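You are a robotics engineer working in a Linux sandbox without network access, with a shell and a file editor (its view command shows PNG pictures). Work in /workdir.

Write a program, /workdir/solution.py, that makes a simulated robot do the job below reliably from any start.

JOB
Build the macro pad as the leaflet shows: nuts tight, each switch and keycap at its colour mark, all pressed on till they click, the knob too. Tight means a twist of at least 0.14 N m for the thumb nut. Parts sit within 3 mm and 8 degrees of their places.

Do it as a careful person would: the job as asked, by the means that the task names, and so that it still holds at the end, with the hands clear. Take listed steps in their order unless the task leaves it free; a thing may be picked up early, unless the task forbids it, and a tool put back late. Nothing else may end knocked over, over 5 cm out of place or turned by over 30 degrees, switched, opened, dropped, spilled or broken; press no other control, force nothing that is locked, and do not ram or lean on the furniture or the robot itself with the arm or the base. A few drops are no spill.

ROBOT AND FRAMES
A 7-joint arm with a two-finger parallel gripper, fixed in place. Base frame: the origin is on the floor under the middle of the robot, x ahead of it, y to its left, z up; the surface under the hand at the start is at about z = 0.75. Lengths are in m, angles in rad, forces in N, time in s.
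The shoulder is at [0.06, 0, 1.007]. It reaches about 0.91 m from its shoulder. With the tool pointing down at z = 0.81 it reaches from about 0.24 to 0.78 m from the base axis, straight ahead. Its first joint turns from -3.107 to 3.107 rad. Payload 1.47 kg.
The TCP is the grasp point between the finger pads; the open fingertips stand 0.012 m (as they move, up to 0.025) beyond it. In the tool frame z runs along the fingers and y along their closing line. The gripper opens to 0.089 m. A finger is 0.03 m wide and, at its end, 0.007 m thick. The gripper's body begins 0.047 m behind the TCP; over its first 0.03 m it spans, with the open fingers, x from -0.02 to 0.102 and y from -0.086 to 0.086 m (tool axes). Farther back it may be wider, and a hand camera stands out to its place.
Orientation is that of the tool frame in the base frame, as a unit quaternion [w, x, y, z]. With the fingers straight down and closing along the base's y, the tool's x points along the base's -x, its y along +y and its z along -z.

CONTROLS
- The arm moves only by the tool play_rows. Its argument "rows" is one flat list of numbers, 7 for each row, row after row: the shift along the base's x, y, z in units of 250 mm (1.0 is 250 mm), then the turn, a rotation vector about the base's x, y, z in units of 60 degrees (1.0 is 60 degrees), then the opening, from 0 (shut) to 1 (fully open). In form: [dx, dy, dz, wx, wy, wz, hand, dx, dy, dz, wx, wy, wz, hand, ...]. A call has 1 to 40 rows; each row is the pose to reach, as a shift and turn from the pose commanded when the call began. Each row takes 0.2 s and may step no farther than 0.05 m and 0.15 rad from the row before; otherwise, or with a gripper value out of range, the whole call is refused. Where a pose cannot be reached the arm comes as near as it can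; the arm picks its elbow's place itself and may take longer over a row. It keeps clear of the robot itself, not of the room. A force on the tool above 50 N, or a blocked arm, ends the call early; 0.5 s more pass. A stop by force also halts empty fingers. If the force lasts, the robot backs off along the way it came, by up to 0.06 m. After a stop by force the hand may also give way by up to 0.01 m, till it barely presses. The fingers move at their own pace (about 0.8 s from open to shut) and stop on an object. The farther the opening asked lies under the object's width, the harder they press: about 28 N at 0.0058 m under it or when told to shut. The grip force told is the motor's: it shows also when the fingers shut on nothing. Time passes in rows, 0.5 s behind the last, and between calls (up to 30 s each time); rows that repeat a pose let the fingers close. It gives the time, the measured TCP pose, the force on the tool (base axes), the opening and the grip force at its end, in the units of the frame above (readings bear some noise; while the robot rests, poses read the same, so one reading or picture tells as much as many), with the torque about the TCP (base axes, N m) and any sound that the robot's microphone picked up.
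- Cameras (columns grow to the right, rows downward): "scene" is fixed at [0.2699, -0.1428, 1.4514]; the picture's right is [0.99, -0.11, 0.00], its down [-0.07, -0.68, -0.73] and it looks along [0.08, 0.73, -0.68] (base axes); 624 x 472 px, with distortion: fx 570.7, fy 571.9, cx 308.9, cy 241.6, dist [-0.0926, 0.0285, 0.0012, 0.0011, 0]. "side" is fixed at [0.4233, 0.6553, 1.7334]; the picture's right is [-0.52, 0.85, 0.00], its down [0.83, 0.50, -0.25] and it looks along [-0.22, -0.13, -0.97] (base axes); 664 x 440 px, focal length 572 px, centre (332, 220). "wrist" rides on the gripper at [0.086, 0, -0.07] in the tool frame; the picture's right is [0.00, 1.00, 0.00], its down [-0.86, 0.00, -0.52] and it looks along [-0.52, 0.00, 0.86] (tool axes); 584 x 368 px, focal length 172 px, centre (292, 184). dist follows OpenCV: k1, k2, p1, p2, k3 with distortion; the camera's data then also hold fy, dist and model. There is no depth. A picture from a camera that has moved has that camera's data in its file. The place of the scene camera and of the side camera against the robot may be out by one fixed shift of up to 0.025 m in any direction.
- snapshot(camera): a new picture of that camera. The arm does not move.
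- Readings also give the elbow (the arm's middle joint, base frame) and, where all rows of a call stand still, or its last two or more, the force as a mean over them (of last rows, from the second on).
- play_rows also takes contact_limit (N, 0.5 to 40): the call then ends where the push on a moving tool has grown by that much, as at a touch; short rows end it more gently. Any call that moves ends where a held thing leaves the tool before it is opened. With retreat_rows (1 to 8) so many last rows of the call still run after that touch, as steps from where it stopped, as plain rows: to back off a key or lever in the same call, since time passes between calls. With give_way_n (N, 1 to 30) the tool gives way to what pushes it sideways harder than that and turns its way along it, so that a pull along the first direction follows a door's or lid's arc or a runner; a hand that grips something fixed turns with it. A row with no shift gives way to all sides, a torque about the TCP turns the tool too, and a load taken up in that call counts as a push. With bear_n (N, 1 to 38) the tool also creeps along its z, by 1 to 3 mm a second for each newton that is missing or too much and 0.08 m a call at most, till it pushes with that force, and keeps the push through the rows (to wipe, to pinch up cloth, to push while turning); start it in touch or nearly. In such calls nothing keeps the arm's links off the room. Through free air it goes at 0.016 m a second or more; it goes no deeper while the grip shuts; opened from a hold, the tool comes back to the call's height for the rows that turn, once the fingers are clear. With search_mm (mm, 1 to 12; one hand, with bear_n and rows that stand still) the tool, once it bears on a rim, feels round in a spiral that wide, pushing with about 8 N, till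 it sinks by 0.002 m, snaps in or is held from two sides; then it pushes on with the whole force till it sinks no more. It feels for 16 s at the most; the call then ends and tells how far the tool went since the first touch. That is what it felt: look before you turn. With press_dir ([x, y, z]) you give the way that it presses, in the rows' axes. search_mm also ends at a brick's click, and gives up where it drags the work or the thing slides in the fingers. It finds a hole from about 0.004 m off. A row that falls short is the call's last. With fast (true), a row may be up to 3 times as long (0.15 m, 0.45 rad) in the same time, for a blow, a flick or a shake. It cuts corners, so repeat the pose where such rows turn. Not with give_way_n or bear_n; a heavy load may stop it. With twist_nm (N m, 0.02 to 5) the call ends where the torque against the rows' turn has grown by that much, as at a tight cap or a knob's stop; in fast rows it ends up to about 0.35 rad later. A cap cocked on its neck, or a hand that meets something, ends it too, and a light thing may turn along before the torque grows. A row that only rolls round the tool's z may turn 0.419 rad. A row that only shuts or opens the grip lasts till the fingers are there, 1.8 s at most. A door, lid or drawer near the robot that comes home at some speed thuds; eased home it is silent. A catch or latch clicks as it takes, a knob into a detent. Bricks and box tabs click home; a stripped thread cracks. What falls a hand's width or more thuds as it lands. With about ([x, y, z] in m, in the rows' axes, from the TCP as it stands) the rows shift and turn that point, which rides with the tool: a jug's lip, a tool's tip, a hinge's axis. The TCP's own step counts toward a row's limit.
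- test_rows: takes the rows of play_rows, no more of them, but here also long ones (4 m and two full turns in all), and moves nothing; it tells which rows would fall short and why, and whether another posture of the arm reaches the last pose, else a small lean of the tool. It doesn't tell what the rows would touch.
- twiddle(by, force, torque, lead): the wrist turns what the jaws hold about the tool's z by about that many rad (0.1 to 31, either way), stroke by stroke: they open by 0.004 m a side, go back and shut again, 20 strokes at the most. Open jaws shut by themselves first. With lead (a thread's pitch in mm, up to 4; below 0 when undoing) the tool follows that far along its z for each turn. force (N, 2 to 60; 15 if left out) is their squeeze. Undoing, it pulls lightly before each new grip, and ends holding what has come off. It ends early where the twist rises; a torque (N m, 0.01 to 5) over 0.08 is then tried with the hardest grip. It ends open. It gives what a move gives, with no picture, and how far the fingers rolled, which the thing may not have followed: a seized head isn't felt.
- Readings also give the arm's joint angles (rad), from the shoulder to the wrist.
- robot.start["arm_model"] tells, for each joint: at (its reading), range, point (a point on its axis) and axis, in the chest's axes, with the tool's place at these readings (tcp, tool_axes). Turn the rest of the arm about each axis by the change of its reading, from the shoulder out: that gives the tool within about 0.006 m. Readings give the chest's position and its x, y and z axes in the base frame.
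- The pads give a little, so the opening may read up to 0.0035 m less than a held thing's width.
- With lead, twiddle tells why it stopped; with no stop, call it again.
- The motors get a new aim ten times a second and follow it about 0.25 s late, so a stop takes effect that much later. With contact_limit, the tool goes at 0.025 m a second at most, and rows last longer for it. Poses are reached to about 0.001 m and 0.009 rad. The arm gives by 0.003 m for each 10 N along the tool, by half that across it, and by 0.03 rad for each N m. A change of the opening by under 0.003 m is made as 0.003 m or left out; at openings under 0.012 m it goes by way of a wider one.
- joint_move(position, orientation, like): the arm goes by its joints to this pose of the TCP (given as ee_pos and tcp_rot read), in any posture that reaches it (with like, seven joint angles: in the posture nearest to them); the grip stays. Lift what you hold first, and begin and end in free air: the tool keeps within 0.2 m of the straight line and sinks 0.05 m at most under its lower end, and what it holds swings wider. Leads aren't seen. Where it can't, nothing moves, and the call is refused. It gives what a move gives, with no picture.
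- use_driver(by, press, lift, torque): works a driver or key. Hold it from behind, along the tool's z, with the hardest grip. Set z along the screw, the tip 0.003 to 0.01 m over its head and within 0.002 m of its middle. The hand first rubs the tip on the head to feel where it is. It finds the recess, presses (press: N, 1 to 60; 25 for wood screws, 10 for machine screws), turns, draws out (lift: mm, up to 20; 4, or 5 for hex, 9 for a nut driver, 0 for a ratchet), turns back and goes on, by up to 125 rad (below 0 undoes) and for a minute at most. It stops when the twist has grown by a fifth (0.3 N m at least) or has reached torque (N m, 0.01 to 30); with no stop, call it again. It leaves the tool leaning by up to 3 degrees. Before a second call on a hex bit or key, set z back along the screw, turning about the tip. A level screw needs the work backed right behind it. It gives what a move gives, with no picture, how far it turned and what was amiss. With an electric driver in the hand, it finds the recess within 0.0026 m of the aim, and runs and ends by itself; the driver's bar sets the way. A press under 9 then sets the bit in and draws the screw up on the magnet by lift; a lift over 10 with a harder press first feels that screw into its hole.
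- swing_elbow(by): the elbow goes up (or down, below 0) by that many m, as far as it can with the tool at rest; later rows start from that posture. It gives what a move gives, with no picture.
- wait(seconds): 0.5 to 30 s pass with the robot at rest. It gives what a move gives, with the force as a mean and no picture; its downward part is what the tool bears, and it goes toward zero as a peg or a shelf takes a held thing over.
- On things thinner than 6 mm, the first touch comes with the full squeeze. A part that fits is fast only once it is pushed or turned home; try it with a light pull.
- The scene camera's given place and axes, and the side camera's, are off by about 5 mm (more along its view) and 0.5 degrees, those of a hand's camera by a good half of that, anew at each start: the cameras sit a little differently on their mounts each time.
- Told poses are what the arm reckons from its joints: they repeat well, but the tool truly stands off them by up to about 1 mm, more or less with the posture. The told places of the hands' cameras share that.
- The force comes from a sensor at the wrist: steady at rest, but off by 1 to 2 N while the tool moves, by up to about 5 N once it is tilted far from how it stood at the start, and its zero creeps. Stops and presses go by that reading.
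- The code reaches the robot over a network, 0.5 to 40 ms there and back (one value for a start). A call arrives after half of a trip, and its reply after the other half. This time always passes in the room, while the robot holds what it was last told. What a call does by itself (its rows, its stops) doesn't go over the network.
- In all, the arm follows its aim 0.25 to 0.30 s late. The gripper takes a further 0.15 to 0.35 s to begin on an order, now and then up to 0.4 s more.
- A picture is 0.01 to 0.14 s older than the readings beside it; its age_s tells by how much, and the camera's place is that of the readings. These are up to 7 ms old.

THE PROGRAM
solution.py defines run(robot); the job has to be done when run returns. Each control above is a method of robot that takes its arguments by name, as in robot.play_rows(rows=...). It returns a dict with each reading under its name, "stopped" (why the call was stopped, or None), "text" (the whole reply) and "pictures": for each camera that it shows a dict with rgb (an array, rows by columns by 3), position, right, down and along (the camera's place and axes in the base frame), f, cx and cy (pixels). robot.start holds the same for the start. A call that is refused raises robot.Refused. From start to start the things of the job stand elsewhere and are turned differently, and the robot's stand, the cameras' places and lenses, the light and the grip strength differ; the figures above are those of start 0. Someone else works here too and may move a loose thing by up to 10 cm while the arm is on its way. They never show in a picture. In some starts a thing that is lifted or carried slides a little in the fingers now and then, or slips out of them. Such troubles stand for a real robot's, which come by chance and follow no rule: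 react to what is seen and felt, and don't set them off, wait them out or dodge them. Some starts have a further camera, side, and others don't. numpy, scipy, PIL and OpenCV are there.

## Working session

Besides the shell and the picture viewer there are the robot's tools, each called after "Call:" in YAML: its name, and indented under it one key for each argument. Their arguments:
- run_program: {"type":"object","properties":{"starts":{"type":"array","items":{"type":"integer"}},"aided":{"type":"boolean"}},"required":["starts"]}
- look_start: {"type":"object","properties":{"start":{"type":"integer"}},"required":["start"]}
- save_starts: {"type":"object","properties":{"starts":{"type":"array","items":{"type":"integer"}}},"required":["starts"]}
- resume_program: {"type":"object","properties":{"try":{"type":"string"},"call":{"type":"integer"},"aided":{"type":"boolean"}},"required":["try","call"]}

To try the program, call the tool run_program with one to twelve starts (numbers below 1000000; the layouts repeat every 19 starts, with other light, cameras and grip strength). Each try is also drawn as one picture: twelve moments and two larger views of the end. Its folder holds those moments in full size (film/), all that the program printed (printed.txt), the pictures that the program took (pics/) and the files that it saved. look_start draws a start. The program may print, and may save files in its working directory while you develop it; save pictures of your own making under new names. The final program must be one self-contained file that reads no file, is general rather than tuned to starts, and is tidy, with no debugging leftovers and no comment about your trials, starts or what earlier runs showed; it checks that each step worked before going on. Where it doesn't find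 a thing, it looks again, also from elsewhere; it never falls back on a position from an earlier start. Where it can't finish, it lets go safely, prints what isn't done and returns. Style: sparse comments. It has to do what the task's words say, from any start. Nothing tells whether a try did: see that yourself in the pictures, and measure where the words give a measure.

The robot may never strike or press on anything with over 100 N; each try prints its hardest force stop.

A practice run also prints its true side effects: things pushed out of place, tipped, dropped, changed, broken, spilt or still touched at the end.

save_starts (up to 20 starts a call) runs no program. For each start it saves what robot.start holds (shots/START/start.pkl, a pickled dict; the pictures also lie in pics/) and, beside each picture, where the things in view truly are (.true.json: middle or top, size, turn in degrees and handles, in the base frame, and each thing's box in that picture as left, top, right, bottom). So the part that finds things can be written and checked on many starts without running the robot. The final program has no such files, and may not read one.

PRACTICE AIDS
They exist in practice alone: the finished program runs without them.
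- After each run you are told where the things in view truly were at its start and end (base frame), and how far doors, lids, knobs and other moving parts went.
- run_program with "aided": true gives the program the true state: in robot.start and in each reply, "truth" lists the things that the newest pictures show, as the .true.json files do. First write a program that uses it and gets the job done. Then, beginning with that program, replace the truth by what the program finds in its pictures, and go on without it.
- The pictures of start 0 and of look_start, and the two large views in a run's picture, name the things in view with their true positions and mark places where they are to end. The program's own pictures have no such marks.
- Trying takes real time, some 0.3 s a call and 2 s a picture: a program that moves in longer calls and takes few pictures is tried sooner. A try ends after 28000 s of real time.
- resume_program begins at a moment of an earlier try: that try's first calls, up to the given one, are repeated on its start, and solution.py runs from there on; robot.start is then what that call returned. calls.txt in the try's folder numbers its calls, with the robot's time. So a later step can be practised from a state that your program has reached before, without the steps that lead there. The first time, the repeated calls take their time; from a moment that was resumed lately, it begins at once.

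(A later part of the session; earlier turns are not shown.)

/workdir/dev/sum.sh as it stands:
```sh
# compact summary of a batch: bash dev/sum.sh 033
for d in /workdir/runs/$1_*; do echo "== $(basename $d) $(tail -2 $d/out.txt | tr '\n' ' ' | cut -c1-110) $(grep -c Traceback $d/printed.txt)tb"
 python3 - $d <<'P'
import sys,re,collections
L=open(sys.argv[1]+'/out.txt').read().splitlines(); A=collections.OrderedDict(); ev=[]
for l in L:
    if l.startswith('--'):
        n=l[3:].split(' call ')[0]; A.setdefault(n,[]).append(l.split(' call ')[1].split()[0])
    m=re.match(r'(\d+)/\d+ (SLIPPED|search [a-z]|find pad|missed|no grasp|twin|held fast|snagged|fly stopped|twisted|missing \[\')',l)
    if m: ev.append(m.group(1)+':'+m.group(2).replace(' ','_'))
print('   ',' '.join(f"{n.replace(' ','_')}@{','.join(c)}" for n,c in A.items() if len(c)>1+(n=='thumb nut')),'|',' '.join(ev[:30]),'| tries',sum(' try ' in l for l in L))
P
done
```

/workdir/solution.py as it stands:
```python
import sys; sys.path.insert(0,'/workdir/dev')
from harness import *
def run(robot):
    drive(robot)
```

Call:
run_program:
  starts: [246,229,231,234,236,238,243]

```text
start 246: the program ran to its end; ended at 1417 s after 857 calls; force stops 0; side effects: none; picture: runs/058_start246/film.png
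truly, at the start (base frame, m): circuit board middle [0.212, 0.81, 0.773], turned 149.0 degrees; spacer frame middle [0.154, 0.649, 0.766], turned -45.0 degrees; switch plate middle [0.22, 0.703, 0.765], turned -47.0 degrees; thumb nut middle [0.578, 0.468, 0.761], turned -45.0 degrees; thumb nut middle [0.64, 0.479, 0.761], turned 50.0 degrees; red key switch middle [0.459, 0.463, 0.764], turned -52.0 degrees; orange key switch middle [0.322, 0.564, 0.764], turned 20.0 degrees; yellow key switch middle [0.512, 0.407, 0.764], turned -45.0 degrees; green key switch middle [0.385, 0.564, 0.764], turned 135.0 degrees; blue key switch middle [0.47, 0.395, 0.764], turned -83.0 degrees; purple key switch middle [0.406, 0.513, 0.764], turned -45.0 degrees; red keycap middle [0.322, 0.489, 0.761], turned -125.0 degrees; orange keycap middle [0.428, 0.393, 0.761], turned -45.0 degrees; yellow keycap middle [0.332, 0.439, 0.761], turned 173.0 degrees; green keycap middle [0.463, 0.357, 0.761], turned -45.0 degrees; blue keycap middle [0.27, 0.499, 0.761], turned 75.0 degrees
truly, at the end (base frame, m): circuit board middle [0.457, 0.582, 0.779], turned -43.0 degrees; spacer frame middle [0.457, 0.582, 0.774], turned -43.0 degrees; switch plate middle [0.456, 0.582, 0.776], turned -43.0 degrees; thumb nut middle [0.536, 0.519, 0.783], turned -158.0 degrees; thumb nut middle [0.388, 0.657, 0.783], turned 49.0 degrees; red key switch middle [0.403, 0.631, 0.78], turned 47.0 degrees; orange key switch middle [0.42, 0.615, 0.78], turned 47.0 degrees; yellow key switch middle [0.437, 0.6, 0.78], turned 137.0 degrees; green key switch middle [0.453, 0.585, 0.78], turned 137.0 degrees; blue key switch middle [0.47, 0.57, 0.78], turned -43.0 degrees; purple key switch middle [0.486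, 0.554, 0.78], turned -43.0 degrees; red keycap middle [0.403, 0.631, 0.79], turned 48.0 degrees; orange keycap middle [0.42, 0.615, 0.79], turned 137.0 degrees; yellow keycap middle [0.437, 0.6, 0.79], turned -42.0 degrees; green keycap middle [0.453, 0.585, 0.79], turned -43.0 degrees; blue keycap middle [0.47, 0.57, 0.79], turned 48.0 degrees

start 229: the program ran to its end; ended at 1693 s after 1102 calls; force stops 0; side effects: none; picture: runs/058_start229/film.png
truly, at the start (base frame, m): circuit board middle [0.253, 0.667, 0.773], turned 143.0 degrees; spacer frame middle [0.225, 0.579, 0.766], turned -45.0 degrees; switch plate middle [0.21, 0.674, 0.764], turned 134.0 degrees; thumb nut middle [0.649, 0.398, 0.761], turned -45.0 degrees; thumb nut middle [0.66, 0.31, 0.761], turned -51.0 degrees; red key switch middle [0.525, 0.418, 0.764], turned -123.0 degrees; orange key switch middle [0.374, 0.561, 0.764], turned 92.0 degrees; yellow key switch middle [0.583, 0.336, 0.764], turned -45.0 degrees; green key switch middle [0.425, 0.477, 0.764], turned 47.0 degrees; blue key switch middle [0.548, 0.325, 0.764], turned 151.0 degrees; purple key switch middle [0.477, 0.442, 0.764], turned -45.0 degrees; red keycap middle [0.385, 0.455, 0.761], turned -152.0 degrees; orange keycap middle [0.474, 0.287, 0.761], turned 3.0 degrees; yellow keycap middle [0.438, 0.407, 0.761], turned 30.0 degrees; green keycap middle [0.534, 0.287, 0.761], turned -45.0 degrees; blue keycap middle [0.334, 0.434, 0.761], turned -17.0 degrees
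truly, at the end (base frame, m): circuit board middle [0.531, 0.516, 0.779], turned -45.0 degrees; spacer frame middle [0.531, 0.516, 0.774], turned -45.0 degrees; switch plate middle [0.531, 0.516, 0.776], turned -45.0 degrees; thumb nut middle [0.608, 0.451, 0.783], turned 26.0 degrees; thumb nut middle [0.465, 0.594, 0.783], turned 39.0 degrees; red key switch middle [0.48, 0.567, 0.78], turned 45.0 degrees; orange key switch middle [0.496, 0.551, 0.78], turned 135.0 degrees; yellow key switch middle [0.512, 0.535, 0.78], turned 135.0 degrees; green key switch middle [0.528, 0.519, 0.78], turned 135.0 degrees; blue key switch middle [0.544, 0.504, 0.78], turned -45.0 degrees; purple key switch middle [0.56, 0.488, 0.78], turned -45.0 degrees; red keycap middle [0.48, 0.567, 0.79], turned -135.0 degrees; orange keycap middle [0.496, 0.551, 0.79], turned 45.0 degrees; yellow keycap middle [0.512, 0.535, 0.79], turned 45.0 degrees; green keycap middle [0.528, 0.519, 0.79], turned 46.0 degrees; blue keycap middle [0.544, 0.504, 0.79], turned 136.0 degrees

start 231: the program ran to its end; ended at 1095 s after 708 calls; force stops 0; side effects: none; picture: runs/058_start231/film.png
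truly, at the start (base frame, m): circuit board middle [0.027, 0.651, 0.775], turned -66.0 degrees; spacer frame middle [0.013, 0.508, 0.766], turned -45.0 degrees; switch plate middle [0.074, 0.569, 0.765], turned -45.0 degrees; thumb nut middle [0.455, 0.282, 0.761], turned -144.0 degrees; thumb nut middle [0.501, 0.272, 0.761], turned -132.0 degrees; red key switch middle [0.294, 0.354, 0.764], turned -12.0 degrees; orange key switch middle [0.21, 0.448, 0.764], turned 80.0 degrees; yellow key switch middle [0.392, 0.304, 0.764], turned 142.0 degrees; green key switch middle [0.23, 0.407, 0.764], turned -45.0 degrees; blue key switch middle [0.318, 0.325, 0.764], turned 80.0 degrees; purple key switch middle [0.229, 0.351, 0.764], turned -29.0 degrees; red keycap middle [0.18, 0.357, 0.761], turned -45.0 degrees; orange keycap middle [0.286, 0.251, 0.761], turned -45.0 degrees; yellow keycap middle [0.161, 0.292, 0.76], turned -136.0 degrees; green keycap middle [0.299, 0.168, 0.761], turned -44.0 degrees; blue keycap middle [0.097, 0.348, 0.759], turned -94.0 degrees
truly, at the end (base frame, m): circuit board middle [0.318, 0.446, 0.779], turned -45.0 degrees; spacer frame middle [0.318, 0.446, 0.774], turned -45.0 degrees; switch plate middle [0.318, 0.448, 0.776], turned -45.0 degrees; thumb nut middle [0.395, 0.381, 0.783], turned -72.0 degrees; thumb nut middle [0.252, 0.524, 0.783], turned -90.0 degrees; red key switch middle [0.267, 0.498, 0.78], turned 135.0 degrees; orange key switch middle [0.283, 0.482, 0.78], turned 135.0 degrees; yellow key switch middle [0.299, 0.467, 0.78], turned 135.0 degrees; green key switch middle [0.315, 0.451, 0.78], turned -45.0 degrees; blue key switch middle [0.331, 0.435, 0.78], turned 135.0 degrees; purple key switch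 middle [0.347, 0.419, 0.78], turned -45.0 degrees; red keycap middle [0.267, 0.498, 0.79], turned -45.0 degrees; orange keycap middle [0.283, 0.482, 0.79], turned 135.0 degrees; yellow keycap middle [0.299, 0.467, 0.79], turned 46.0 degrees; green keycap middle [0.315, 0.451, 0.79], turned -45.0 degrees; blue keycap middle [0.331, 0.435, 0.79], turned -135.0 degrees

start 234: the program ran to its end; ended at 1219 s after 784 calls; force stops 0; side effects: none; picture: runs/058_start234/film.png
truly, at the start (base frame, m): circuit board middle [0.274, 0.586, 0.775], turned -40.0 degrees; spacer frame middle [0.213, 0.459, 0.766], turned 141.0 degrees; switch plate middle [0.251, 0.534, 0.765], turned -45.0 degrees; thumb nut middle [0.651, 0.301, 0.761], turned 12.0 degrees; thumb nut middle [0.656, 0.249, 0.761], turned -45.0 degrees; red key switch middle [0.52, 0.314, 0.764], turned -13.0 degrees; orange key switch middle [0.349, 0.419, 0.764], turned -131.0 degrees; yellow key switch middle [0.548, 0.23, 0.764], turned -45.0 degrees; green key switch middle [0.406, 0.371, 0.764], turned -45.0 degrees; blue key switch middle [0.513, 0.265, 0.764], turned -45.0 degrees; purple key switch middle [0.453, 0.32, 0.764], turned 78.0 degrees; red keycap middle [0.396, 0.327, 0.761], turned 141.0 degrees; orange keycap middle [0.455, 0.183, 0.761], turned -50.0 degrees; yellow keycap middle [0.357, 0.255, 0.761], turned -128.0 degrees; green keycap middle [0.457, 0.128, 0.759], turned -107.0 degrees; blue keycap middle [0.368, 0.362, 0.761], turned -26.0 degrees
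truly, at the end (base frame, m): circuit board middle [0.496, 0.41, 0.779], turned -46.0 degrees; spacer frame middle [0.495, 0.41, 0.774], turned -46.0 degrees; switch plate middle [0.496, 0.41, 0.776], turned -46.0 degrees; thumb nut middle [0.43, 0.488, 0.783], turned 90.0 degrees; thumb nut middle [0.571, 0.343, 0.783], turned -37.0 degrees; red key switch middle [0.445, 0.461, 0.78], turned 44.0 degrees; orange key switch middle [0.461, 0.445, 0.78], turned -136.0 degrees; yellow key switch middle [0.477, 0.429, 0.78], turned 134.0 degrees; green key switch middle [0.492, 0.413, 0.78], turned -46.0 degrees; blue key switch middle [0.508, 0.397, 0.78], turned 44.0 degrees; purple key switch middle [0.524, 0.381, 0.78], turned 134.0 degrees; red keycap middle [0.445, 0.461, 0.79], turned 135.0 degrees; orange keycap middle [0.461, 0.445, 0.79], turned -136.0 degrees; yellow keycap middle [0.477, 0.429, 0.79], turned -45.0 degrees; green keycap middle [0.492, 0.413, 0.79], turned -135.0 degrees; blue keycap middle [0.508, 0.397, 0.79], turned 135.0 degrees

start 236: the program ran to its end; ended at 1250 s after 770 calls; force stops 0; side effects: none; picture: runs/058_start236/film.png
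truly, at the start (base frame, m): circuit board middle [0.739, 0.474, 0.769], turned -124.0 degrees; spacer frame middle [0.538, 0.405, 0.766], turned 95.0 degrees; switch plate middle [0.605, 0.4, 0.765], turned -90.0 degrees; thumb nut middle [0.641, -0.055, 0.761], turned -94.0 degrees; thumb nut middle [0.624, -0.119, 0.761], turned 159.0 degrees; red key switch middle [0.571, 0.096, 0.764], turned -10.0 degrees; orange key switch middle [0.6, 0.225, 0.764], turned -90.0 degrees; yellow key switch middle [0.6, -0.025, 0.764], turned -90.0 degrees; green key switch middle [0.571, 0.205, 0.764], turned 176.0 degrees; blue key switch middle [0.578, 0.009, 0.764], turned -4.0 degrees; purple key switch middle [0.6, 0.125, 0.764], turned -90.0 degrees; red keycap middle [0.514, 0.193, 0.761], turned 15.0 degrees; orange keycap middle [0.478, 0.028, 0.761], turned -47.0 degrees; yellow keycap middle [0.468, 0.148, 0.759], turned -105.0 degrees; green keycap middle [0.505, -0.051, 0.761], turned 37.0 degrees; blue keycap middle [0.535, 0.24, 0.761], turned 152.0 degrees
truly, at the end (base frame, m): circuit board middle [0.69, 0.14, 0.779], turned -89.0 degrees; spacer frame middle [0.691, 0.14, 0.774], turned -89.0 degrees; switch plate middle [0.69, 0.14, 0.776], turned -89.0 degrees; thumb nut middle [0.7, 0.039, 0.783], turned -57.0 degrees; thumb nut middle [0.697, 0.241, 0.783], turned -144.0 degrees; red key switch middle [0.689, 0.212, 0.78], turned 1.0 degrees; orange key switch middle [0.69, 0.19, 0.78], turned 1.0 degrees; yellow key switch middle [0.69, 0.167, 0.78], turned -89.0 degrees; green key switch middle [0.69, 0.145, 0.78], turned -179.0 degrees; blue key switch middle [0.691, 0.122, 0.78], turned 1.0 degrees; purple key switch middle [0.691, 0.1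, 0.78], turned 1.0 degrees; red keycap middle [0.689, 0.212, 0.79], turned 1.0 degrees; orange keycap middle [0.69, 0.19, 0.79], turned -89.0 degrees; yellow keycap middle [0.69, 0.167, 0.79], turned -89.0 degrees; green keycap middle [0.69, 0.145, 0.79], turned -178.0 degrees; blue keycap middle [0.691, 0.122, 0.79], turned -179.0 degrees

start 238: the program ran to its end; ended at 1093 s after 684 calls; force stops 0; side effects: none; picture: runs/058_start238/film.png
truly, at the start (base frame, m): circuit board middle [0.268, 0.708, 0.771], turned 37.0 degrees; spacer frame middle [0.276, 0.446, 0.764], turned 118.0 degrees; switch plate middle [0.251, 0.605, 0.765], turned -45.0 degrees; thumb nut middle [0.583, 0.329, 0.761], turned 114.0 degrees; thumb nut middle [0.672, 0.29, 0.761], turned 52.0 degrees; red key switch middle [0.465, 0.338, 0.764], turned 58.0 degrees; orange key switch middle [0.389, 0.492, 0.764], turned 172.0 degrees; yellow key switch middle [0.535, 0.278, 0.764], turned -165.0 degrees; green key switch middle [0.406, 0.442, 0.764], turned -45.0 degrees; blue key switch middle [0.513, 0.336, 0.764], turned -45.0 degrees; purple key switch middle [0.44, 0.363, 0.764], turned -65.0 degrees; red keycap middle [0.357, 0.393, 0.761], turned -45.0 degrees; orange keycap middle [0.424, 0.236, 0.759], turned -13.0 degrees; yellow keycap middle [0.392, 0.357, 0.761], turned -45.0 degrees; green keycap middle [0.492, 0.231, 0.761], turned -77.0 degrees; blue keycap middle [0.285, 0.432, 0.761], turned 14.0 degrees
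truly, at the end (base frame, m): circuit board middle [0.494, 0.481, 0.779], turned -45.0 degrees; spacer frame middle [0.495, 0.48, 0.774], turned -45.0 degrees; switch plate middle [0.495, 0.481, 0.776], turned -45.0 degrees; thumb nut middle [0.572, 0.415, 0.783], turned -180.0 degrees; thumb nut middle [0.429, 0.558, 0.783], turned 135.0 degrees; red key switch middle [0.445, 0.532, 0.78], turned 45.0 degrees; orange key switch middle [0.46, 0.516, 0.78], turned -45.0 degrees; yellow key switch middle [0.476, 0.5, 0.78], turned -135.0 degrees; green key switch middle [0.492, 0.484, 0.78], turned -45.0 degrees; blue key switch middle [0.508, 0.468, 0.78], turned -45.0 degrees; purple key switch middle [0.524, 0.452, 0.78], turned -45.0 degrees; red keycap middle [0.445, 0.532, 0.79], turned 135.0 degrees; orange keycap middle [0.46, 0.516, 0.79], turned -45.0 degrees; yellow keycap middle [0.476, 0.5, 0.79], turned -45.0 degrees; green keycap middle [0.492, 0.484, 0.79], turned -45.0 degrees; blue keycap middle [0.508, 0.468, 0.79], turned 136.0 degrees

start 243: the program ran to its end; ended at 1267 s after 799 calls; force stops 0; side effects: none; picture: runs/058_start243/film.png
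truly, at the start (base frame, m): circuit board middle [0.194, 0.522, 0.775], turned 137.0 degrees; spacer frame middle [0.119, 0.472, 0.766], turned -45.0 degrees; switch plate middle [0.18, 0.534, 0.765], turned -45.0 degrees; thumb nut middle [0.543, 0.292, 0.761], turned -45.0 degrees; thumb nut middle [0.629, 0.259, 0.761], turned 45.0 degrees; red key switch middle [0.376, 0.289, 0.764], turned 104.0 degrees; orange key switch middle [0.302, 0.43, 0.764], turned 140.0 degrees; yellow key switch middle [0.505, 0.201, 0.764], turned -80.0 degrees; green key switch middle [0.318, 0.355, 0.764], turned 170.0 degrees; blue key switch middle [0.426, 0.23, 0.764], turned 41.0 degrees; purple key switch middle [0.407, 0.352, 0.764], turned 176.0 degrees; red keycap middle [0.286, 0.322, 0.761], turned -45.0 degrees; orange keycap middle [0.388, 0.162, 0.761], turned 92.0 degrees; yellow keycap middle [0.275, 0.268, 0.761], turned -20.0 degrees; green keycap middle [0.411, 0.122, 0.761], turned 130.0 degrees; blue keycap middle [0.234, 0.308, 0.761], turned 72.0 degrees
truly, at the end (base frame, m): circuit board middle [0.424, 0.407, 0.779], turned -45.0 degrees; spacer frame middle [0.423, 0.407, 0.774], turned -45.0 degrees; switch plate middle [0.423, 0.408, 0.776], turned -45.0 degrees; thumb nut middle [0.501, 0.342, 0.783], turned 22.0 degrees; thumb nut middle [0.357, 0.484, 0.783], turned -96.0 degrees; red key switch middle [0.371, 0.458, 0.78], turned 135.0 degrees; orange key switch middle [0.387, 0.442, 0.78], turned -45.0 degrees; yellow key switch middle [0.403, 0.427, 0.78], turned 45.0 degrees; green key switch middle [0.419, 0.411, 0.78], turned -45.0 degrees; blue key switch middle [0.435, 0.395, 0.78], turned 45.0 degrees; purple key switch middle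 [0.451, 0.379, 0.78], turned 135.0 degrees; red keycap middle [0.371, 0.458, 0.79], turned 135.0 degrees; orange keycap middle [0.387, 0.442, 0.79], turned 135.0 degrees; yellow keycap middle [0.403, 0.427, 0.79], turned 135.0 degrees; green keycap middle [0.419, 0.411, 0.79], turned -135.0 degrees; blue keycap middle [0.435, 0.395, 0.79], turned -135.0 degrees
```

```bash
cd /workdir && bash dev/sum.sh 058 2>&1 | cut -c1-220 | head -120
```

```text
== 058_start229 ALL DONE end 1102 1253s  0tb
    circuit_board@36,48 switch_plate@102,142 green_keycap@646,659,682,704 knob@774,909,918,1079 | 27:missing_[' 48:SLIPPED 123:search_s 425:search_o 659:SLIPPED 663:search_g 682:twisted 704:twisted 778:search_k 782:searc
== 058_start231 ALL DONE end 708 935s  0tb
    yellow_keycap@505,524 green_keycap@554,568 blue_keycap@595,614 purple_keycap@637,656 | 459:twisted 568:SLIPPED 572:search_g | tries 5
== 058_start234 ALL DONE end 784 1027s  0tb
    circuit_board@36,48 orange_keycap@551,564,588,609 green_keycap@654,673 blue_keycap@694,707 | 47:missed 85:find_pad 564:SLIPPED 568:search_o 588:twisted 609:twisted 707:SLIPPED | tries 10
== 058_start236 ALL DONE end 770 1052s  0tb
    spacer@67,86 orange_switch@354,367 orange_keycap@530,543,566,587 yellow_keycap@613,632,645 | 86:SLIPPED 122:find_pad 367:SLIPPED 543:SLIPPED 547:search_o 566:twisted 587:twisted 645:SLIPPED 728:twisted | tries 3
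== 058_start238 ALL DONE end 684 963s  0tb
    orange_keycap@498,517 | 27:missing_[' 604:search_b | tries 6
== 058_start243 ALL DONE end 799 1154s  0tb
    circuit_board@36,109 purple_switch@575,594 | 27:missing_[' 186:search_s 186:twisted 629:twisted 703:twisted 735:twisted | tries 11
== 058_start246 ALL DONE end 857 1209s  0tb
    circuit_board@36,54,125 thumb_nut@211,298,317 yellow_switch@563,576 | 506:search_r 576:SLIPPED 580:search_y | tries 15
```

```bash
cd /workdir && wc -l src/*.py && cat dev/build.py && cat dev/sol.sh && cat dev/sum.sh
```

```text
   84 src/a_geom.py
  138 src/b_view.py
  216 src/c_fit.py
   67 src/d_calib.py
  359 src/e_parts.py
  138 src/f_arm.py
  130 src/f_grasp.py
  122 src/g_eyes.py
  302 src/h_bench.py
  413 src/i_job.py
 1969 total
import glob,re
src=''.join(open(f).read() for f in sorted(glob.glob('/workdir/src/*.py'))).rstrip()+'\n'
open('/workdir/dev/pad.py','w').write(src+'\nNOTE=[lambda *a:None]\ndef note(*a): NOTE[0](*a)\n')
open("/workdir/dev/final.py","w").write(re.sub(r"\n{4,}","\n\n\n","".join(l for l in src.splitlines(True) if not l.lstrip().startswith("note("))))
cd /workdir; python3 dev/build.py
printf "import sys; sys.path.insert(0,'/workdir/dev')\nfrom harness import *\ndef run(robot):\n    drive(robot$1)\n" > solution.py
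# compact summary of a batch: bash dev/sum.sh 033
for d in /workdir/runs/$1_*; do echo "== $(basename $d) $(tail -2 $d/out.txt | tr '\n' ' ' | cut -c1-110) $(grep -c Traceback $d/printed.txt)tb"
 python3 - $d <<'P'
import sys,re,collections
L=open(sys.argv[1]+'/out.txt').read().splitlines(); A=collections.OrderedDict(); ev=[]
for l in L:
    if l.startswith('--'):
        n=l[3:].split(' call ')[0]; A.setdefault(n,[]).append(l.split(' call ')[1].split()[0])
    m=re.match(r'(\d+)/\d+ (SLIPPED|search [a-z]|find pad|missed|no grasp|twin|held fast|snagged|fly stopped|twisted|missing \[\')',l)
    if m: ev.append(m.group(1)+':'+m.group(2).replace(' ','_'))
print('   ',' '.join(f"{n.replace(' ','_')}@{','.join(c)}" for n,c in A.items() if len(c)>1+(n=='thumb nut')),'|',' '.join(ev[:30]),'| tries',sum(' try ' in l for l in L))
P
done
```

```bash
cd /workdir && cat src/i_job.py
```

```text
# ---------------------------------------------------------------- the steps

TIGHT, FIRM, THREAD = 0.23, 0.16, 0.8 * MM
ASIDE = 5 * MM


def likeliest_spot(misses):
    """The shift (x, y, yaw) at which a layer may pass the studs. A miss that went deeper than others was on their chamfers."""
    errors = np.random.default_rng(0).normal(size=(2000, 3)) * (1.1 * MM, 0.8 * MM, 0.003)

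    def passes(spot, play=0.0):
        dx, dy, yaw = (errors - spot).T
        return np.prod([ramp(np.hypot(dx, dy + yaw * x) - play, 1.15 * MM, 0.65 * MM) for x in HOLES[:, 0]], 0)

    belief, highest = np.ones(len(errors)), max(miss.p[2] for miss in misses)
    for miss in misses:
        spot = np.r_[miss.p[:2], miss.yaw]
        belief *= 1 - 0.9 * passes(spot)
        if miss.p[2] < highest - 0.8 * MM:
            belief *= 0.25 + passes(spot, 0.8 * MM)
    return max(errors[:400], key=lambda spot: passes(spot) @ belief)


class Job(Bench):
    def __init__(self, robot):
        things = [Thing(layer, 0, 0, z, top - z) for layer, z, top in ((BOARD, 14, STUD_TOP), (SPACER, 16, STUD_TOP), (PLATE, 20, SHAFT_TOP))]
        things += [Thing(NUT, x, y, PLATE_TOP, STUD_TOP - PLATE_TOP) for x, y, _ in HOLES[::-1] / MM]
        things += [Thing(SWITCHES[colour], x, 0, PLATE_TOP - 5, 5) for colour, x in zip(COLOURS, KEYS)]
        things += [Thing(KEYCAPS[colour], x, 0, PLATE_TOP + 7, 3.6) for colour, x in zip(COLOURS, KEYS)]
        things += [Thing(KNOB, SHAFT, 0, PLATE_TOP + 3, 8)]
        super().__init__(robot, things)
        self.bases = []

    # The pad lies loose on the mat, so its place is checked before each part goes on.

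    def top_layer(self):
        return next((thing for thing in self.things[::-1] if thing.flat and thing.built), None)

    def pad_shape(self):
        top = self.top_layer()
        return top.kind.shape.lowered(-top.seat.p[2]) if top else BASE

    def put_base(self, pose):
        self.base = Pose.flat(*pose.p[:2], self.mat.p[2], pose.yaw)
        for thing in self.things:
            if thing.built:
                thing.pose = self.base @ thing.seat

    def measure_base(self):
        """The base as the hand sees it either way round, since the arm's small errors go with its posture."""
        views = []
        for way in (1, -1):
            for x in (0.13, -0.02):
                self.go(self.over(self.base.at((way * x, 0, 0)), heading(way * self.base.R[:, 0])), grip=0.07)
                views.append(self.look())
        if not self.follow_pad(views, 0):
            self.find_pad(0)
            return
        if not self.top_layer() and score(STUDS, views, self.base @ HALF_TURN) > score(STUDS, views, self.base):
            self.put_base(self.base @ HALF_TURN)
            views.reverse()
        self.bases = [refine(self.pad_shape() + STUDS, pair, self.base, FREE * (1, 1, 0.03, 0, 0, 1)) for pair in (views[:2], views[2:])]
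        note("bases", *self.bases, score(STUDS, views, self.base))

    def sight_pad(self, pose, slack):
        """Till the plate is on, the base's close measure holds unless the pad has moved by more than the slack."""
        if self.things[2].built or np.linalg.norm((pose.at(HOLES) - self.base.at(HOLES))[:, :2], axis=1).max() > slack:
            self.put_base(pose)
            self.bases = [self.base] * 2

    def follow_pad(self, views, slack=3.5 * MM):
        """Takes the pad's place from pictures. False if they don't show it near where it was."""
        shape = self.pad_shape()
        covers = [thing.pose.at(thing.kind.hull) for thing in self.things if thing.built and not thing.flat]
        views = [view.without(covers + ([(view.tool @ self.held).at(self.load.kind.hull)] if self.arm.holding else [])) for view in views]
        shifts = box_corners(*[np.arange(-8, 9, 2) * MM] * 2, (0,))
        pose = evolve(shape, views, np.tile(self.base.R, (len(shifts), 1, 1)), self.base.p + shifts, np.array([1.5, 1.5, 0, 0, 0, 10]) * MM,
                      allowed=lambda R, p: 10 * np.linalg.norm(p - self.base.p, axis=1), keep=12)[0]
        pose = refine(shape, views, pose, np.array([1, 1, 0, 0, 0, 5]) * MM, reaches=(2, 1.5, 1.5))
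        note("pad", score(shape, views, pose), score(shape.crosswise(), views, pose), self.base.inverse() @ pose)
        if score(shape, views, pose) < 0.22 or score(shape.crosswise(), views, pose) < 0.15:
            return False
        self.sight_pad(pose, slack)
        return True

    def find_pad(self, slack=2.5 * MM):
        top = self.top_layer()
        for sweep in ((0.135, -0.02), (0.1, 0.03)):
            views = self.sweep(*sweep)
            if top:
                merit, pose = find_layer(top.kind, views, self.mat, top.seat.p[2] + top.kind.thickness)
            else:
                merit, pose = find_base(views, self.mat, [thing.pose for thing in self.others(self.load) if thing.flat])
            note("find pad", merit, pose)
            if merit > 0.3:
                self.sight_pad(pose, slack)
                return
        raise Stuck("the base isn't found")

    def hover(self, way):
        """Takes the load along way() to the pad. Returns a picture from there, which shows the pad in its place."""
        for again in (False, True):
            self.go(*way())
            view = self.look()
            if self.follow_pad([view]) or again:
                return view
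            self.find_pad()

    def arrive(self, target):
        """False if the hand doesn't get over the target."""
        self.go(target)
        self.arm.settle(target)
        return np.linalg.norm((self.arm.pose.p - target.p)[:2]) < 4 * MM

    def in_front(self, tool):
        """Over the plain mat, against which the load shows well."""
        return [tool.shifted(-0.05 * self.mat.R[:, 1])]

    def offset(self, thing):
        return (self.base @ thing.seat).local(thing.pose.p)

    def at_seat(self, thing, slack=3 * MM):
        miss = self.offset(thing)
        turned = abs(wrap(thing.pose.yaw - self.base.yaw, np.pi if thing.flat else np.pi / 2)) * (thing.kind not in (NUT, KNOB))
        return np.linalg.norm(miss[:2]) < 3 * MM and abs(miss[2]) < slack and max(thing.pose.tilt, turned) < (0.028 if thing.flat else 0.14)

    def height_over(self, thing):
        return self.arm.pose.at(self.held.at(thing.foot))[2] - self.base.at(thing.seat.at(thing.foot))[2]

    def steady(self, view, gripped, rock, slide=2.8 * MM):
        """Whether the load still sits in the fingers as it was gripped."""
        if not self.measure_load(view):
            return False
        lean = np.arccos(np.clip(self.held.R[:, 2] @ gripped.R[:, 2], -1, 1))
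        return np.linalg.norm(self.held.p - gripped.p) < slide and lean < rock

    # Layers

    def stack(self, thing):
        """Lowers a layer over the studs. Where it meets one, it tries the likeliest other spot."""
        arm, gripped = self.arm, self.held

        def mouth():
            return (self.bases[int(self.held.R[0, 0] < 0)] @ thing.seat).shifted(thing.travel * UP)

        def way():
            beside = mouth().shifted(0.02 * UP - 0.07 * self.mat.R[:, 1]) @ self.held.inverse()
            path = between(arm.aim, beside, 1.0)
            middle = path[len(path) // 2]
            return middle.shifted(-self.mat.R[:, 1] * max(0, self.mat.local(middle.p)[1] - 0.02)), beside

        self.hover(way)
        self.go(mouth().shifted(0.02 * UP) @ self.held.inverse())
        misses, trial, sunk = [], np.zeros(3), False
        for attempt in range(12):
            if (attempt % 3 == 0 or sunk) and not self.steady(self.look(), gripped, 0.25, 0.03):
                return False
            target = mouth() @ Pose.flat(*trial[:2], 3 * MM, trial[2]) @ self.held.inverse()
            arm.move(target, rest=1, contact_limit=4)
            arm.settle(target)
            arm.shift(UP * (4.5 * MM - self.height_over(thing)), step=0.0015, contact_limit=2.5)
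            there = mouth().inverse() @ arm.pose @ self.held
            note("try", trial, there, arm.force, bool(arm.stopped))
            sunk = there.p[2] < -4.5 * MM - (thing.kind is PLATE) * 2 * MM
            if sunk and self.measure_load(self.look()) and abs((arm.pose @ self.held).R[2, 0]) < 0.025:
                thing.pose = self.base @ thing.seat
                self.let_go(8 * MM)
                return self.confirm(thing, self.inspect(self.base.p), thing.pose) and self.at_seat(thing)
            misses.append(there)
            trial = likeliest_spot(misses)
            arm.shift(UP * (3 * MM - there.p[2] + 8 * MM * sunk), step=0.004)
        return False

    def clear_pad(self, thing):
        """Takes off a later layer that has come along under this one."""
        views = self.inspect(self.base.p, thing.tries)
        for other in self.things:
            for guess in self.guesses(other, views) if other.flat and not other.built and other is not thing else ():
                note("stray", other.kind.name, score(other.kind.details, views, guess), guess)
                if on_layer(self.base, guess.p, 0.02) and score(other.kind.details, views, guess) > 0.45 and self.confirm(other, views, guess):
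                    self.set_aside(other)
                    return

    # Nuts

    def nut_hold(self, thing):
        """The pitch and offset of the fingers on a nut, and the wrist's roll at the start and end of a stroke."""
        stud = self.base.at(thing.seat.p) + 0.005 * UP
        for pitch, offset, roll in ((0, 0, 2.4), (0.15, -8 * MM, 1.0), (0.15, -8 * MM, 0.7), (0.3, -8 * MM, 0.8), (0.3, -8 * MM, 0.5)):
            R = pointing_down(azimuth(stud) + roll, pitch)
            if spare_reach(Pose(R, stud - R @ (offset, 0, 0.022))) > 3 * MM:
                break
        return pitch, offset, roll, max(-roll, -2.0)

    def round_nut(self, middle, roll, pitch):
        R = pointing_down(azimuth(middle) + roll, pitch)
        return Pose(R, middle - R @ self.held.p)

    def roll_nut(self, middle, pitch, end, lead=THREAD, **options):
        start = wrist_roll(self.arm.aim)
        rolls = np.linspace(start, end, 2 + int(abs(end - start) / (0.13 if pitch else 0.33)))
        self.arm.play([self.round_nut(middle + UP * lead * (roll - start) / (2 * np.pi), roll, pitch) for roll in rolls], **options)

    def held_fast(self, unloaded):
        """A light pull, in short steps, so that the pad isn't lifted along."""
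        arm = self.arm
        for _ in range(4):
            if arm.force[2] - unloaded[2] > -2.2:
                arm.shift(2 * MM * UP, rest=2)
                note("pull", arm.force - unloaded)
        return arm.force[2] - unloaded[2] <= -2.2

    def start_nut(self, thing):
        """Sets the nut on its stud and turns it till the thread takes."""
        arm, gripped = self.arm, self.held
        pitch, _, first, last = self.nut_hold(thing)

        def over_stud():
            return self.round_nut(self.base.at(thing.seat.p) + (thing.travel + 2.5 * MM) * UP, first, pitch)

        for aside in [0] + [1.5 * MM * level(angle) for angle in np.radians([0, 180, 90, 270])]:
            if not self.steady(self.hover(lambda: self.in_front(over_stud())), gripped, 0.09):
                return False
            if not self.arrive(over_stud().shifted(aside)):
                continue
            unloaded = arm.force
            if arm.shift(-8 * MM * UP, step=0.0015, contact_limit=3):
                continue
            note("nut on", thing.travel - self.height_over(thing), arm.force)
            arm.shift(-MM * UP, rest=2)
            note("pushed", thing.travel - self.height_over(thing), arm.force - unloaded)
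            self.roll_nut(arm.aim.at(self.held.p) + 0.15 * MM * (arm.force - unloaded) * (1, 1, 0), pitch, last)
            sunk, middle = thing.travel - self.height_over(thing), arm.aim.at(self.held.p)
            note("turned", sunk, arm.force - unloaded)
            if self.held_fast(unloaded) or (pitch and sunk > 1.5 * MM):
                arm.move(self.round_nut(middle, last, pitch))
                thing.pose = Pose(self.base.R, middle)
                return self.run_down(thing)
        self.set_down()
        if thing.tries:
            # the thread takes from one face only, and a nut that fell may lie on the other
            thing.pose = thing.pose.turned_over()
        return False

    def run_down(self, thing):
        """Turns the nut stroke by stroke till it is tight. The fingers start round it or clear of it."""
        arm, opening = self.arm, NUT.width + 4.5 * MM
        pitch, offset, first, last = self.nut_hold(thing)
        faces = [np.array([EY * side * NUT.width / 2]) for side in (-1, 1)]
        # beside the encoder's shaft the fingertips must ride high
        middle = np.r_[thing.pose.p[:2], self.base.at(thing.seat.p)[2] + (0.5 if pitch else 3) * MM]
        self.held = Grasp(pointing_down(0, pitch), 0 * UP, faces, UP, NUT.height / 2 - NUT.floor, offset, True, 0).tool.inverse()

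        def twist():
            return arm.torque[2] + np.cross(arm.pose.p - middle, arm.force)[2]

        if arm.holding:
            arm.set_grip(opening)
        elif not self.go(self.round_nut(middle, first, pitch), grip=opening):
            return False
        firm = 0
        for _ in range(int(9 * 2 * np.pi / (first - last)) + 5):
            self.roll_nut(middle, pitch, first, 0)
            idle, unloaded = twist(), arm.force
            arm.set_grip(0)
            if abs(arm.opening - NUT.width) > 2 * MM:
                break
            self.roll_nut(middle, pitch, last, twist_nm=0.19)
            note("stroke", wrist_roll(arm.pose), arm.force - unloaded, twist() - idle, arm.opening, bool(arm.stopped))
            twists, steps = [twist() - idle], 4 if arm.stopped else 14
            if not arm.stopped:
                middle[:2] += 0.12 * MM * (arm.force - unloaded)[:2]
            if arm.stopped or twists[0] > FIRM / 2:
                while len(twists) <= steps and twists[-1] < TIGHT:
                    self.roll_nut(arm.aim.at(self.held.p), pitch, wrist_roll(arm.aim) - 0.04)
                    twists.append(twist() - idle)
                note("snug", np.array(twists) * 100)
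                # a weak grip rides over the knurl before the full twist, so a lesser one counts if it comes back
                firm += 3 if twists[-1] > TIGHT else np.mean(sorted(twists)[-2:]) > FIRM
            if firm >= 3:
                break
            arm.set_grip(opening)
        thing.pose = Pose(self.base.R, middle)
        self.let_go(4 * MM)
        views = self.inspect(middle)
        self.follow_pad(views)
        return firm >= 3 and self.confirm(thing, views, self.base @ thing.seat) and self.at_seat(thing)

    # Switches, keycaps and the knob

    def upright_at(self, point, grip_point):
        """The tool along the pad with `grip_point` (tool frame) at the point, leaning out only as far as the reach demands."""
        for lean in np.radians(np.arange(0, 8, 0.5)):
            R = turn(level(azimuth(point) - np.pi / 2) * lean) @ pointing_down(self.base.yaw + np.pi)
            if spare_reach(Pose(R, point - R @ grip_point)) > SPARE:
                break
        return Pose(R, point - R @ grip_point)

    def press_on(self, thing):
        arm, gripped = self.arm, self.held

        def over_seat():
            return self.upright_at(self.base.at(thing.seat.at(thing.foot)) + (thing.travel + 2.5 * MM) * UP, self.held.at(thing.foot))

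        for _ in range(3):
            if not self.steady(self.hover(lambda: self.in_front(over_seat())), gripped, 0.17):
                return False
            if not self.arrive(over_seat()):
                continue
            arm.snapped = False
            arm.bear(14, 10, search_mm=3)
            note("search", self.height_over(thing), arm.pose.p - over_seat().p, arm.snapped, arm.stopped)
            # a part that rocks on the rim lets the hand wander off sideways
            if not arm.snapped and np.linalg.norm((arm.pose.p - over_seat().p)[:2]) > 5.5 * MM:
                continue
            if not arm.snapped and self.height_over(thing) < max(thing.travel - 1.5 * MM, 2.5 * MM):
                arm.bear(16)
                note("bear", self.height_over(thing), arm.snapped)
            if arm.snapped or self.height_over(thing) < 2.8 * MM:
                thing.pose = self.base @ thing.seat
                self.let_go()
                return arm.snapped or self.press_home(thing)
        return False

    def press_home(self, thing):
        """Pushes on the thing's top with shut fingers till it clicks."""
        arm, top = self.arm, self.base.at(thing.seat.p) + UP * (thing.kind.height / 2 + 4 * MM)
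        arm.set_grip(0)
        if not self.arrive(self.upright_at(top, np.array([ASIDE * thing.kind.square, 0, tip_depth(0)]))):
            return False
        arm.snapped, thing.pressed = False, True
        for force in (16, 23, 28, 34):
            if not arm.snapped:
                arm.bear(force, 8)
                note("press", force, arm.force, arm.snapped, arm.pose.p[2] + 4 * MM - tip_depth(0) - top[2])
        return arm.snapped

    # The whole job

    def attempt(self, thing):
        """One try at building a thing in, from wherever it lies. True once it sits."""
        arm, kind = self.arm, thing.kind
        self.locate(thing)
        if thing.flat and self.at_seat(thing):
            return True
        seated = not thing.flat and self.at_seat(thing, thing.travel + 3 * MM)
        if seated and not thing.pressed:
            thing.pressed = True
            return self.run_down(thing) if kind is NUT else self.press_home(thing)
        grasp = self.choose_grasp(thing, self.nut_hold(thing)[:2] if kind is NUT else (0, ASIDE * (kind is not KNOB)))
        if not (thing.flat or seated) and (grasp is None or len(thing.failed) > 3):
            note("no grasp")
            thing.failed = []
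            self.make_room(thing)
            return False
        if grasp is None or not self.take(thing, grasp):
            return False
        thing.pressed, gripped_at = False, arm.aim
        if seated and self.held_fast(grasp.unloaded):
            note("held fast", arm.force)
            arm.move(gripped_at)
            self.let_go()
            return kind is not NUT and self.at_seat(thing, 2 * MM)
        if not arm.shift(0.008 * UP, step=0.003, contact_limit=5):
            note("snagged", arm.force)
            self.let_go()
            return False
        self.rise()
        if grasp.ready and (self.stack if thing.flat else self.start_nut if kind is NUT else self.press_on)(thing):
            return True
        if arm.holding:
            self.set_down()
        if thing.flat and grasp.ready:
            self.clear_pad(thing)
            if self.bases[0] is self.bases[1]:
                self.measure_base()
        return False

    def build_in(self, thing):
        for thing.tries in range(12):
            try:
                thing.built = self.attempt(thing)
            except Slipped:
                lost, pose = self.load, self.arm.pose @ self.held
                lost.pose = pose.shifted(-UP * self.relief(lost).gap(pose.at(lost.kind.hull)))
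                note("SLIPPED", lost.pose)
            if thing.built:
                note("BUILT", thing.kind.name)
                self.put_base(thing.pose if thing.kind is PLATE and abs(wrap(thing.pose.yaw - self.base.yaw)) < 0.1 else self.base)
                return
        raise Stuck(f"the {thing.kind.name} won't go on")

    def withdraw(self):
        with suppress(Slipped, self.robot.Refused):
            if self.arm.holding:
                self.set_down()
        with suppress(Slipped, self.robot.Refused):
            if self.mat is not None:
                self.rise()
                self.arm.fly(Pose(self.arm.aim.R, (*self.arm.aim.p[:2], self.mat.p[2] + 0.2)))


def run(robot):
    job = Job(robot)
    try:
        job.survey()
        job.measure_base()
        for thing in job.things:
            job.build_in(thing)
        print("The macro pad is built.")
    except (Stuck, robot.Refused) as reason:
        print(f"Stopped: {reason}. Not done:", ", ".join(thing.kind.name for thing in job.things if not thing.built))
    job.withdraw()
```

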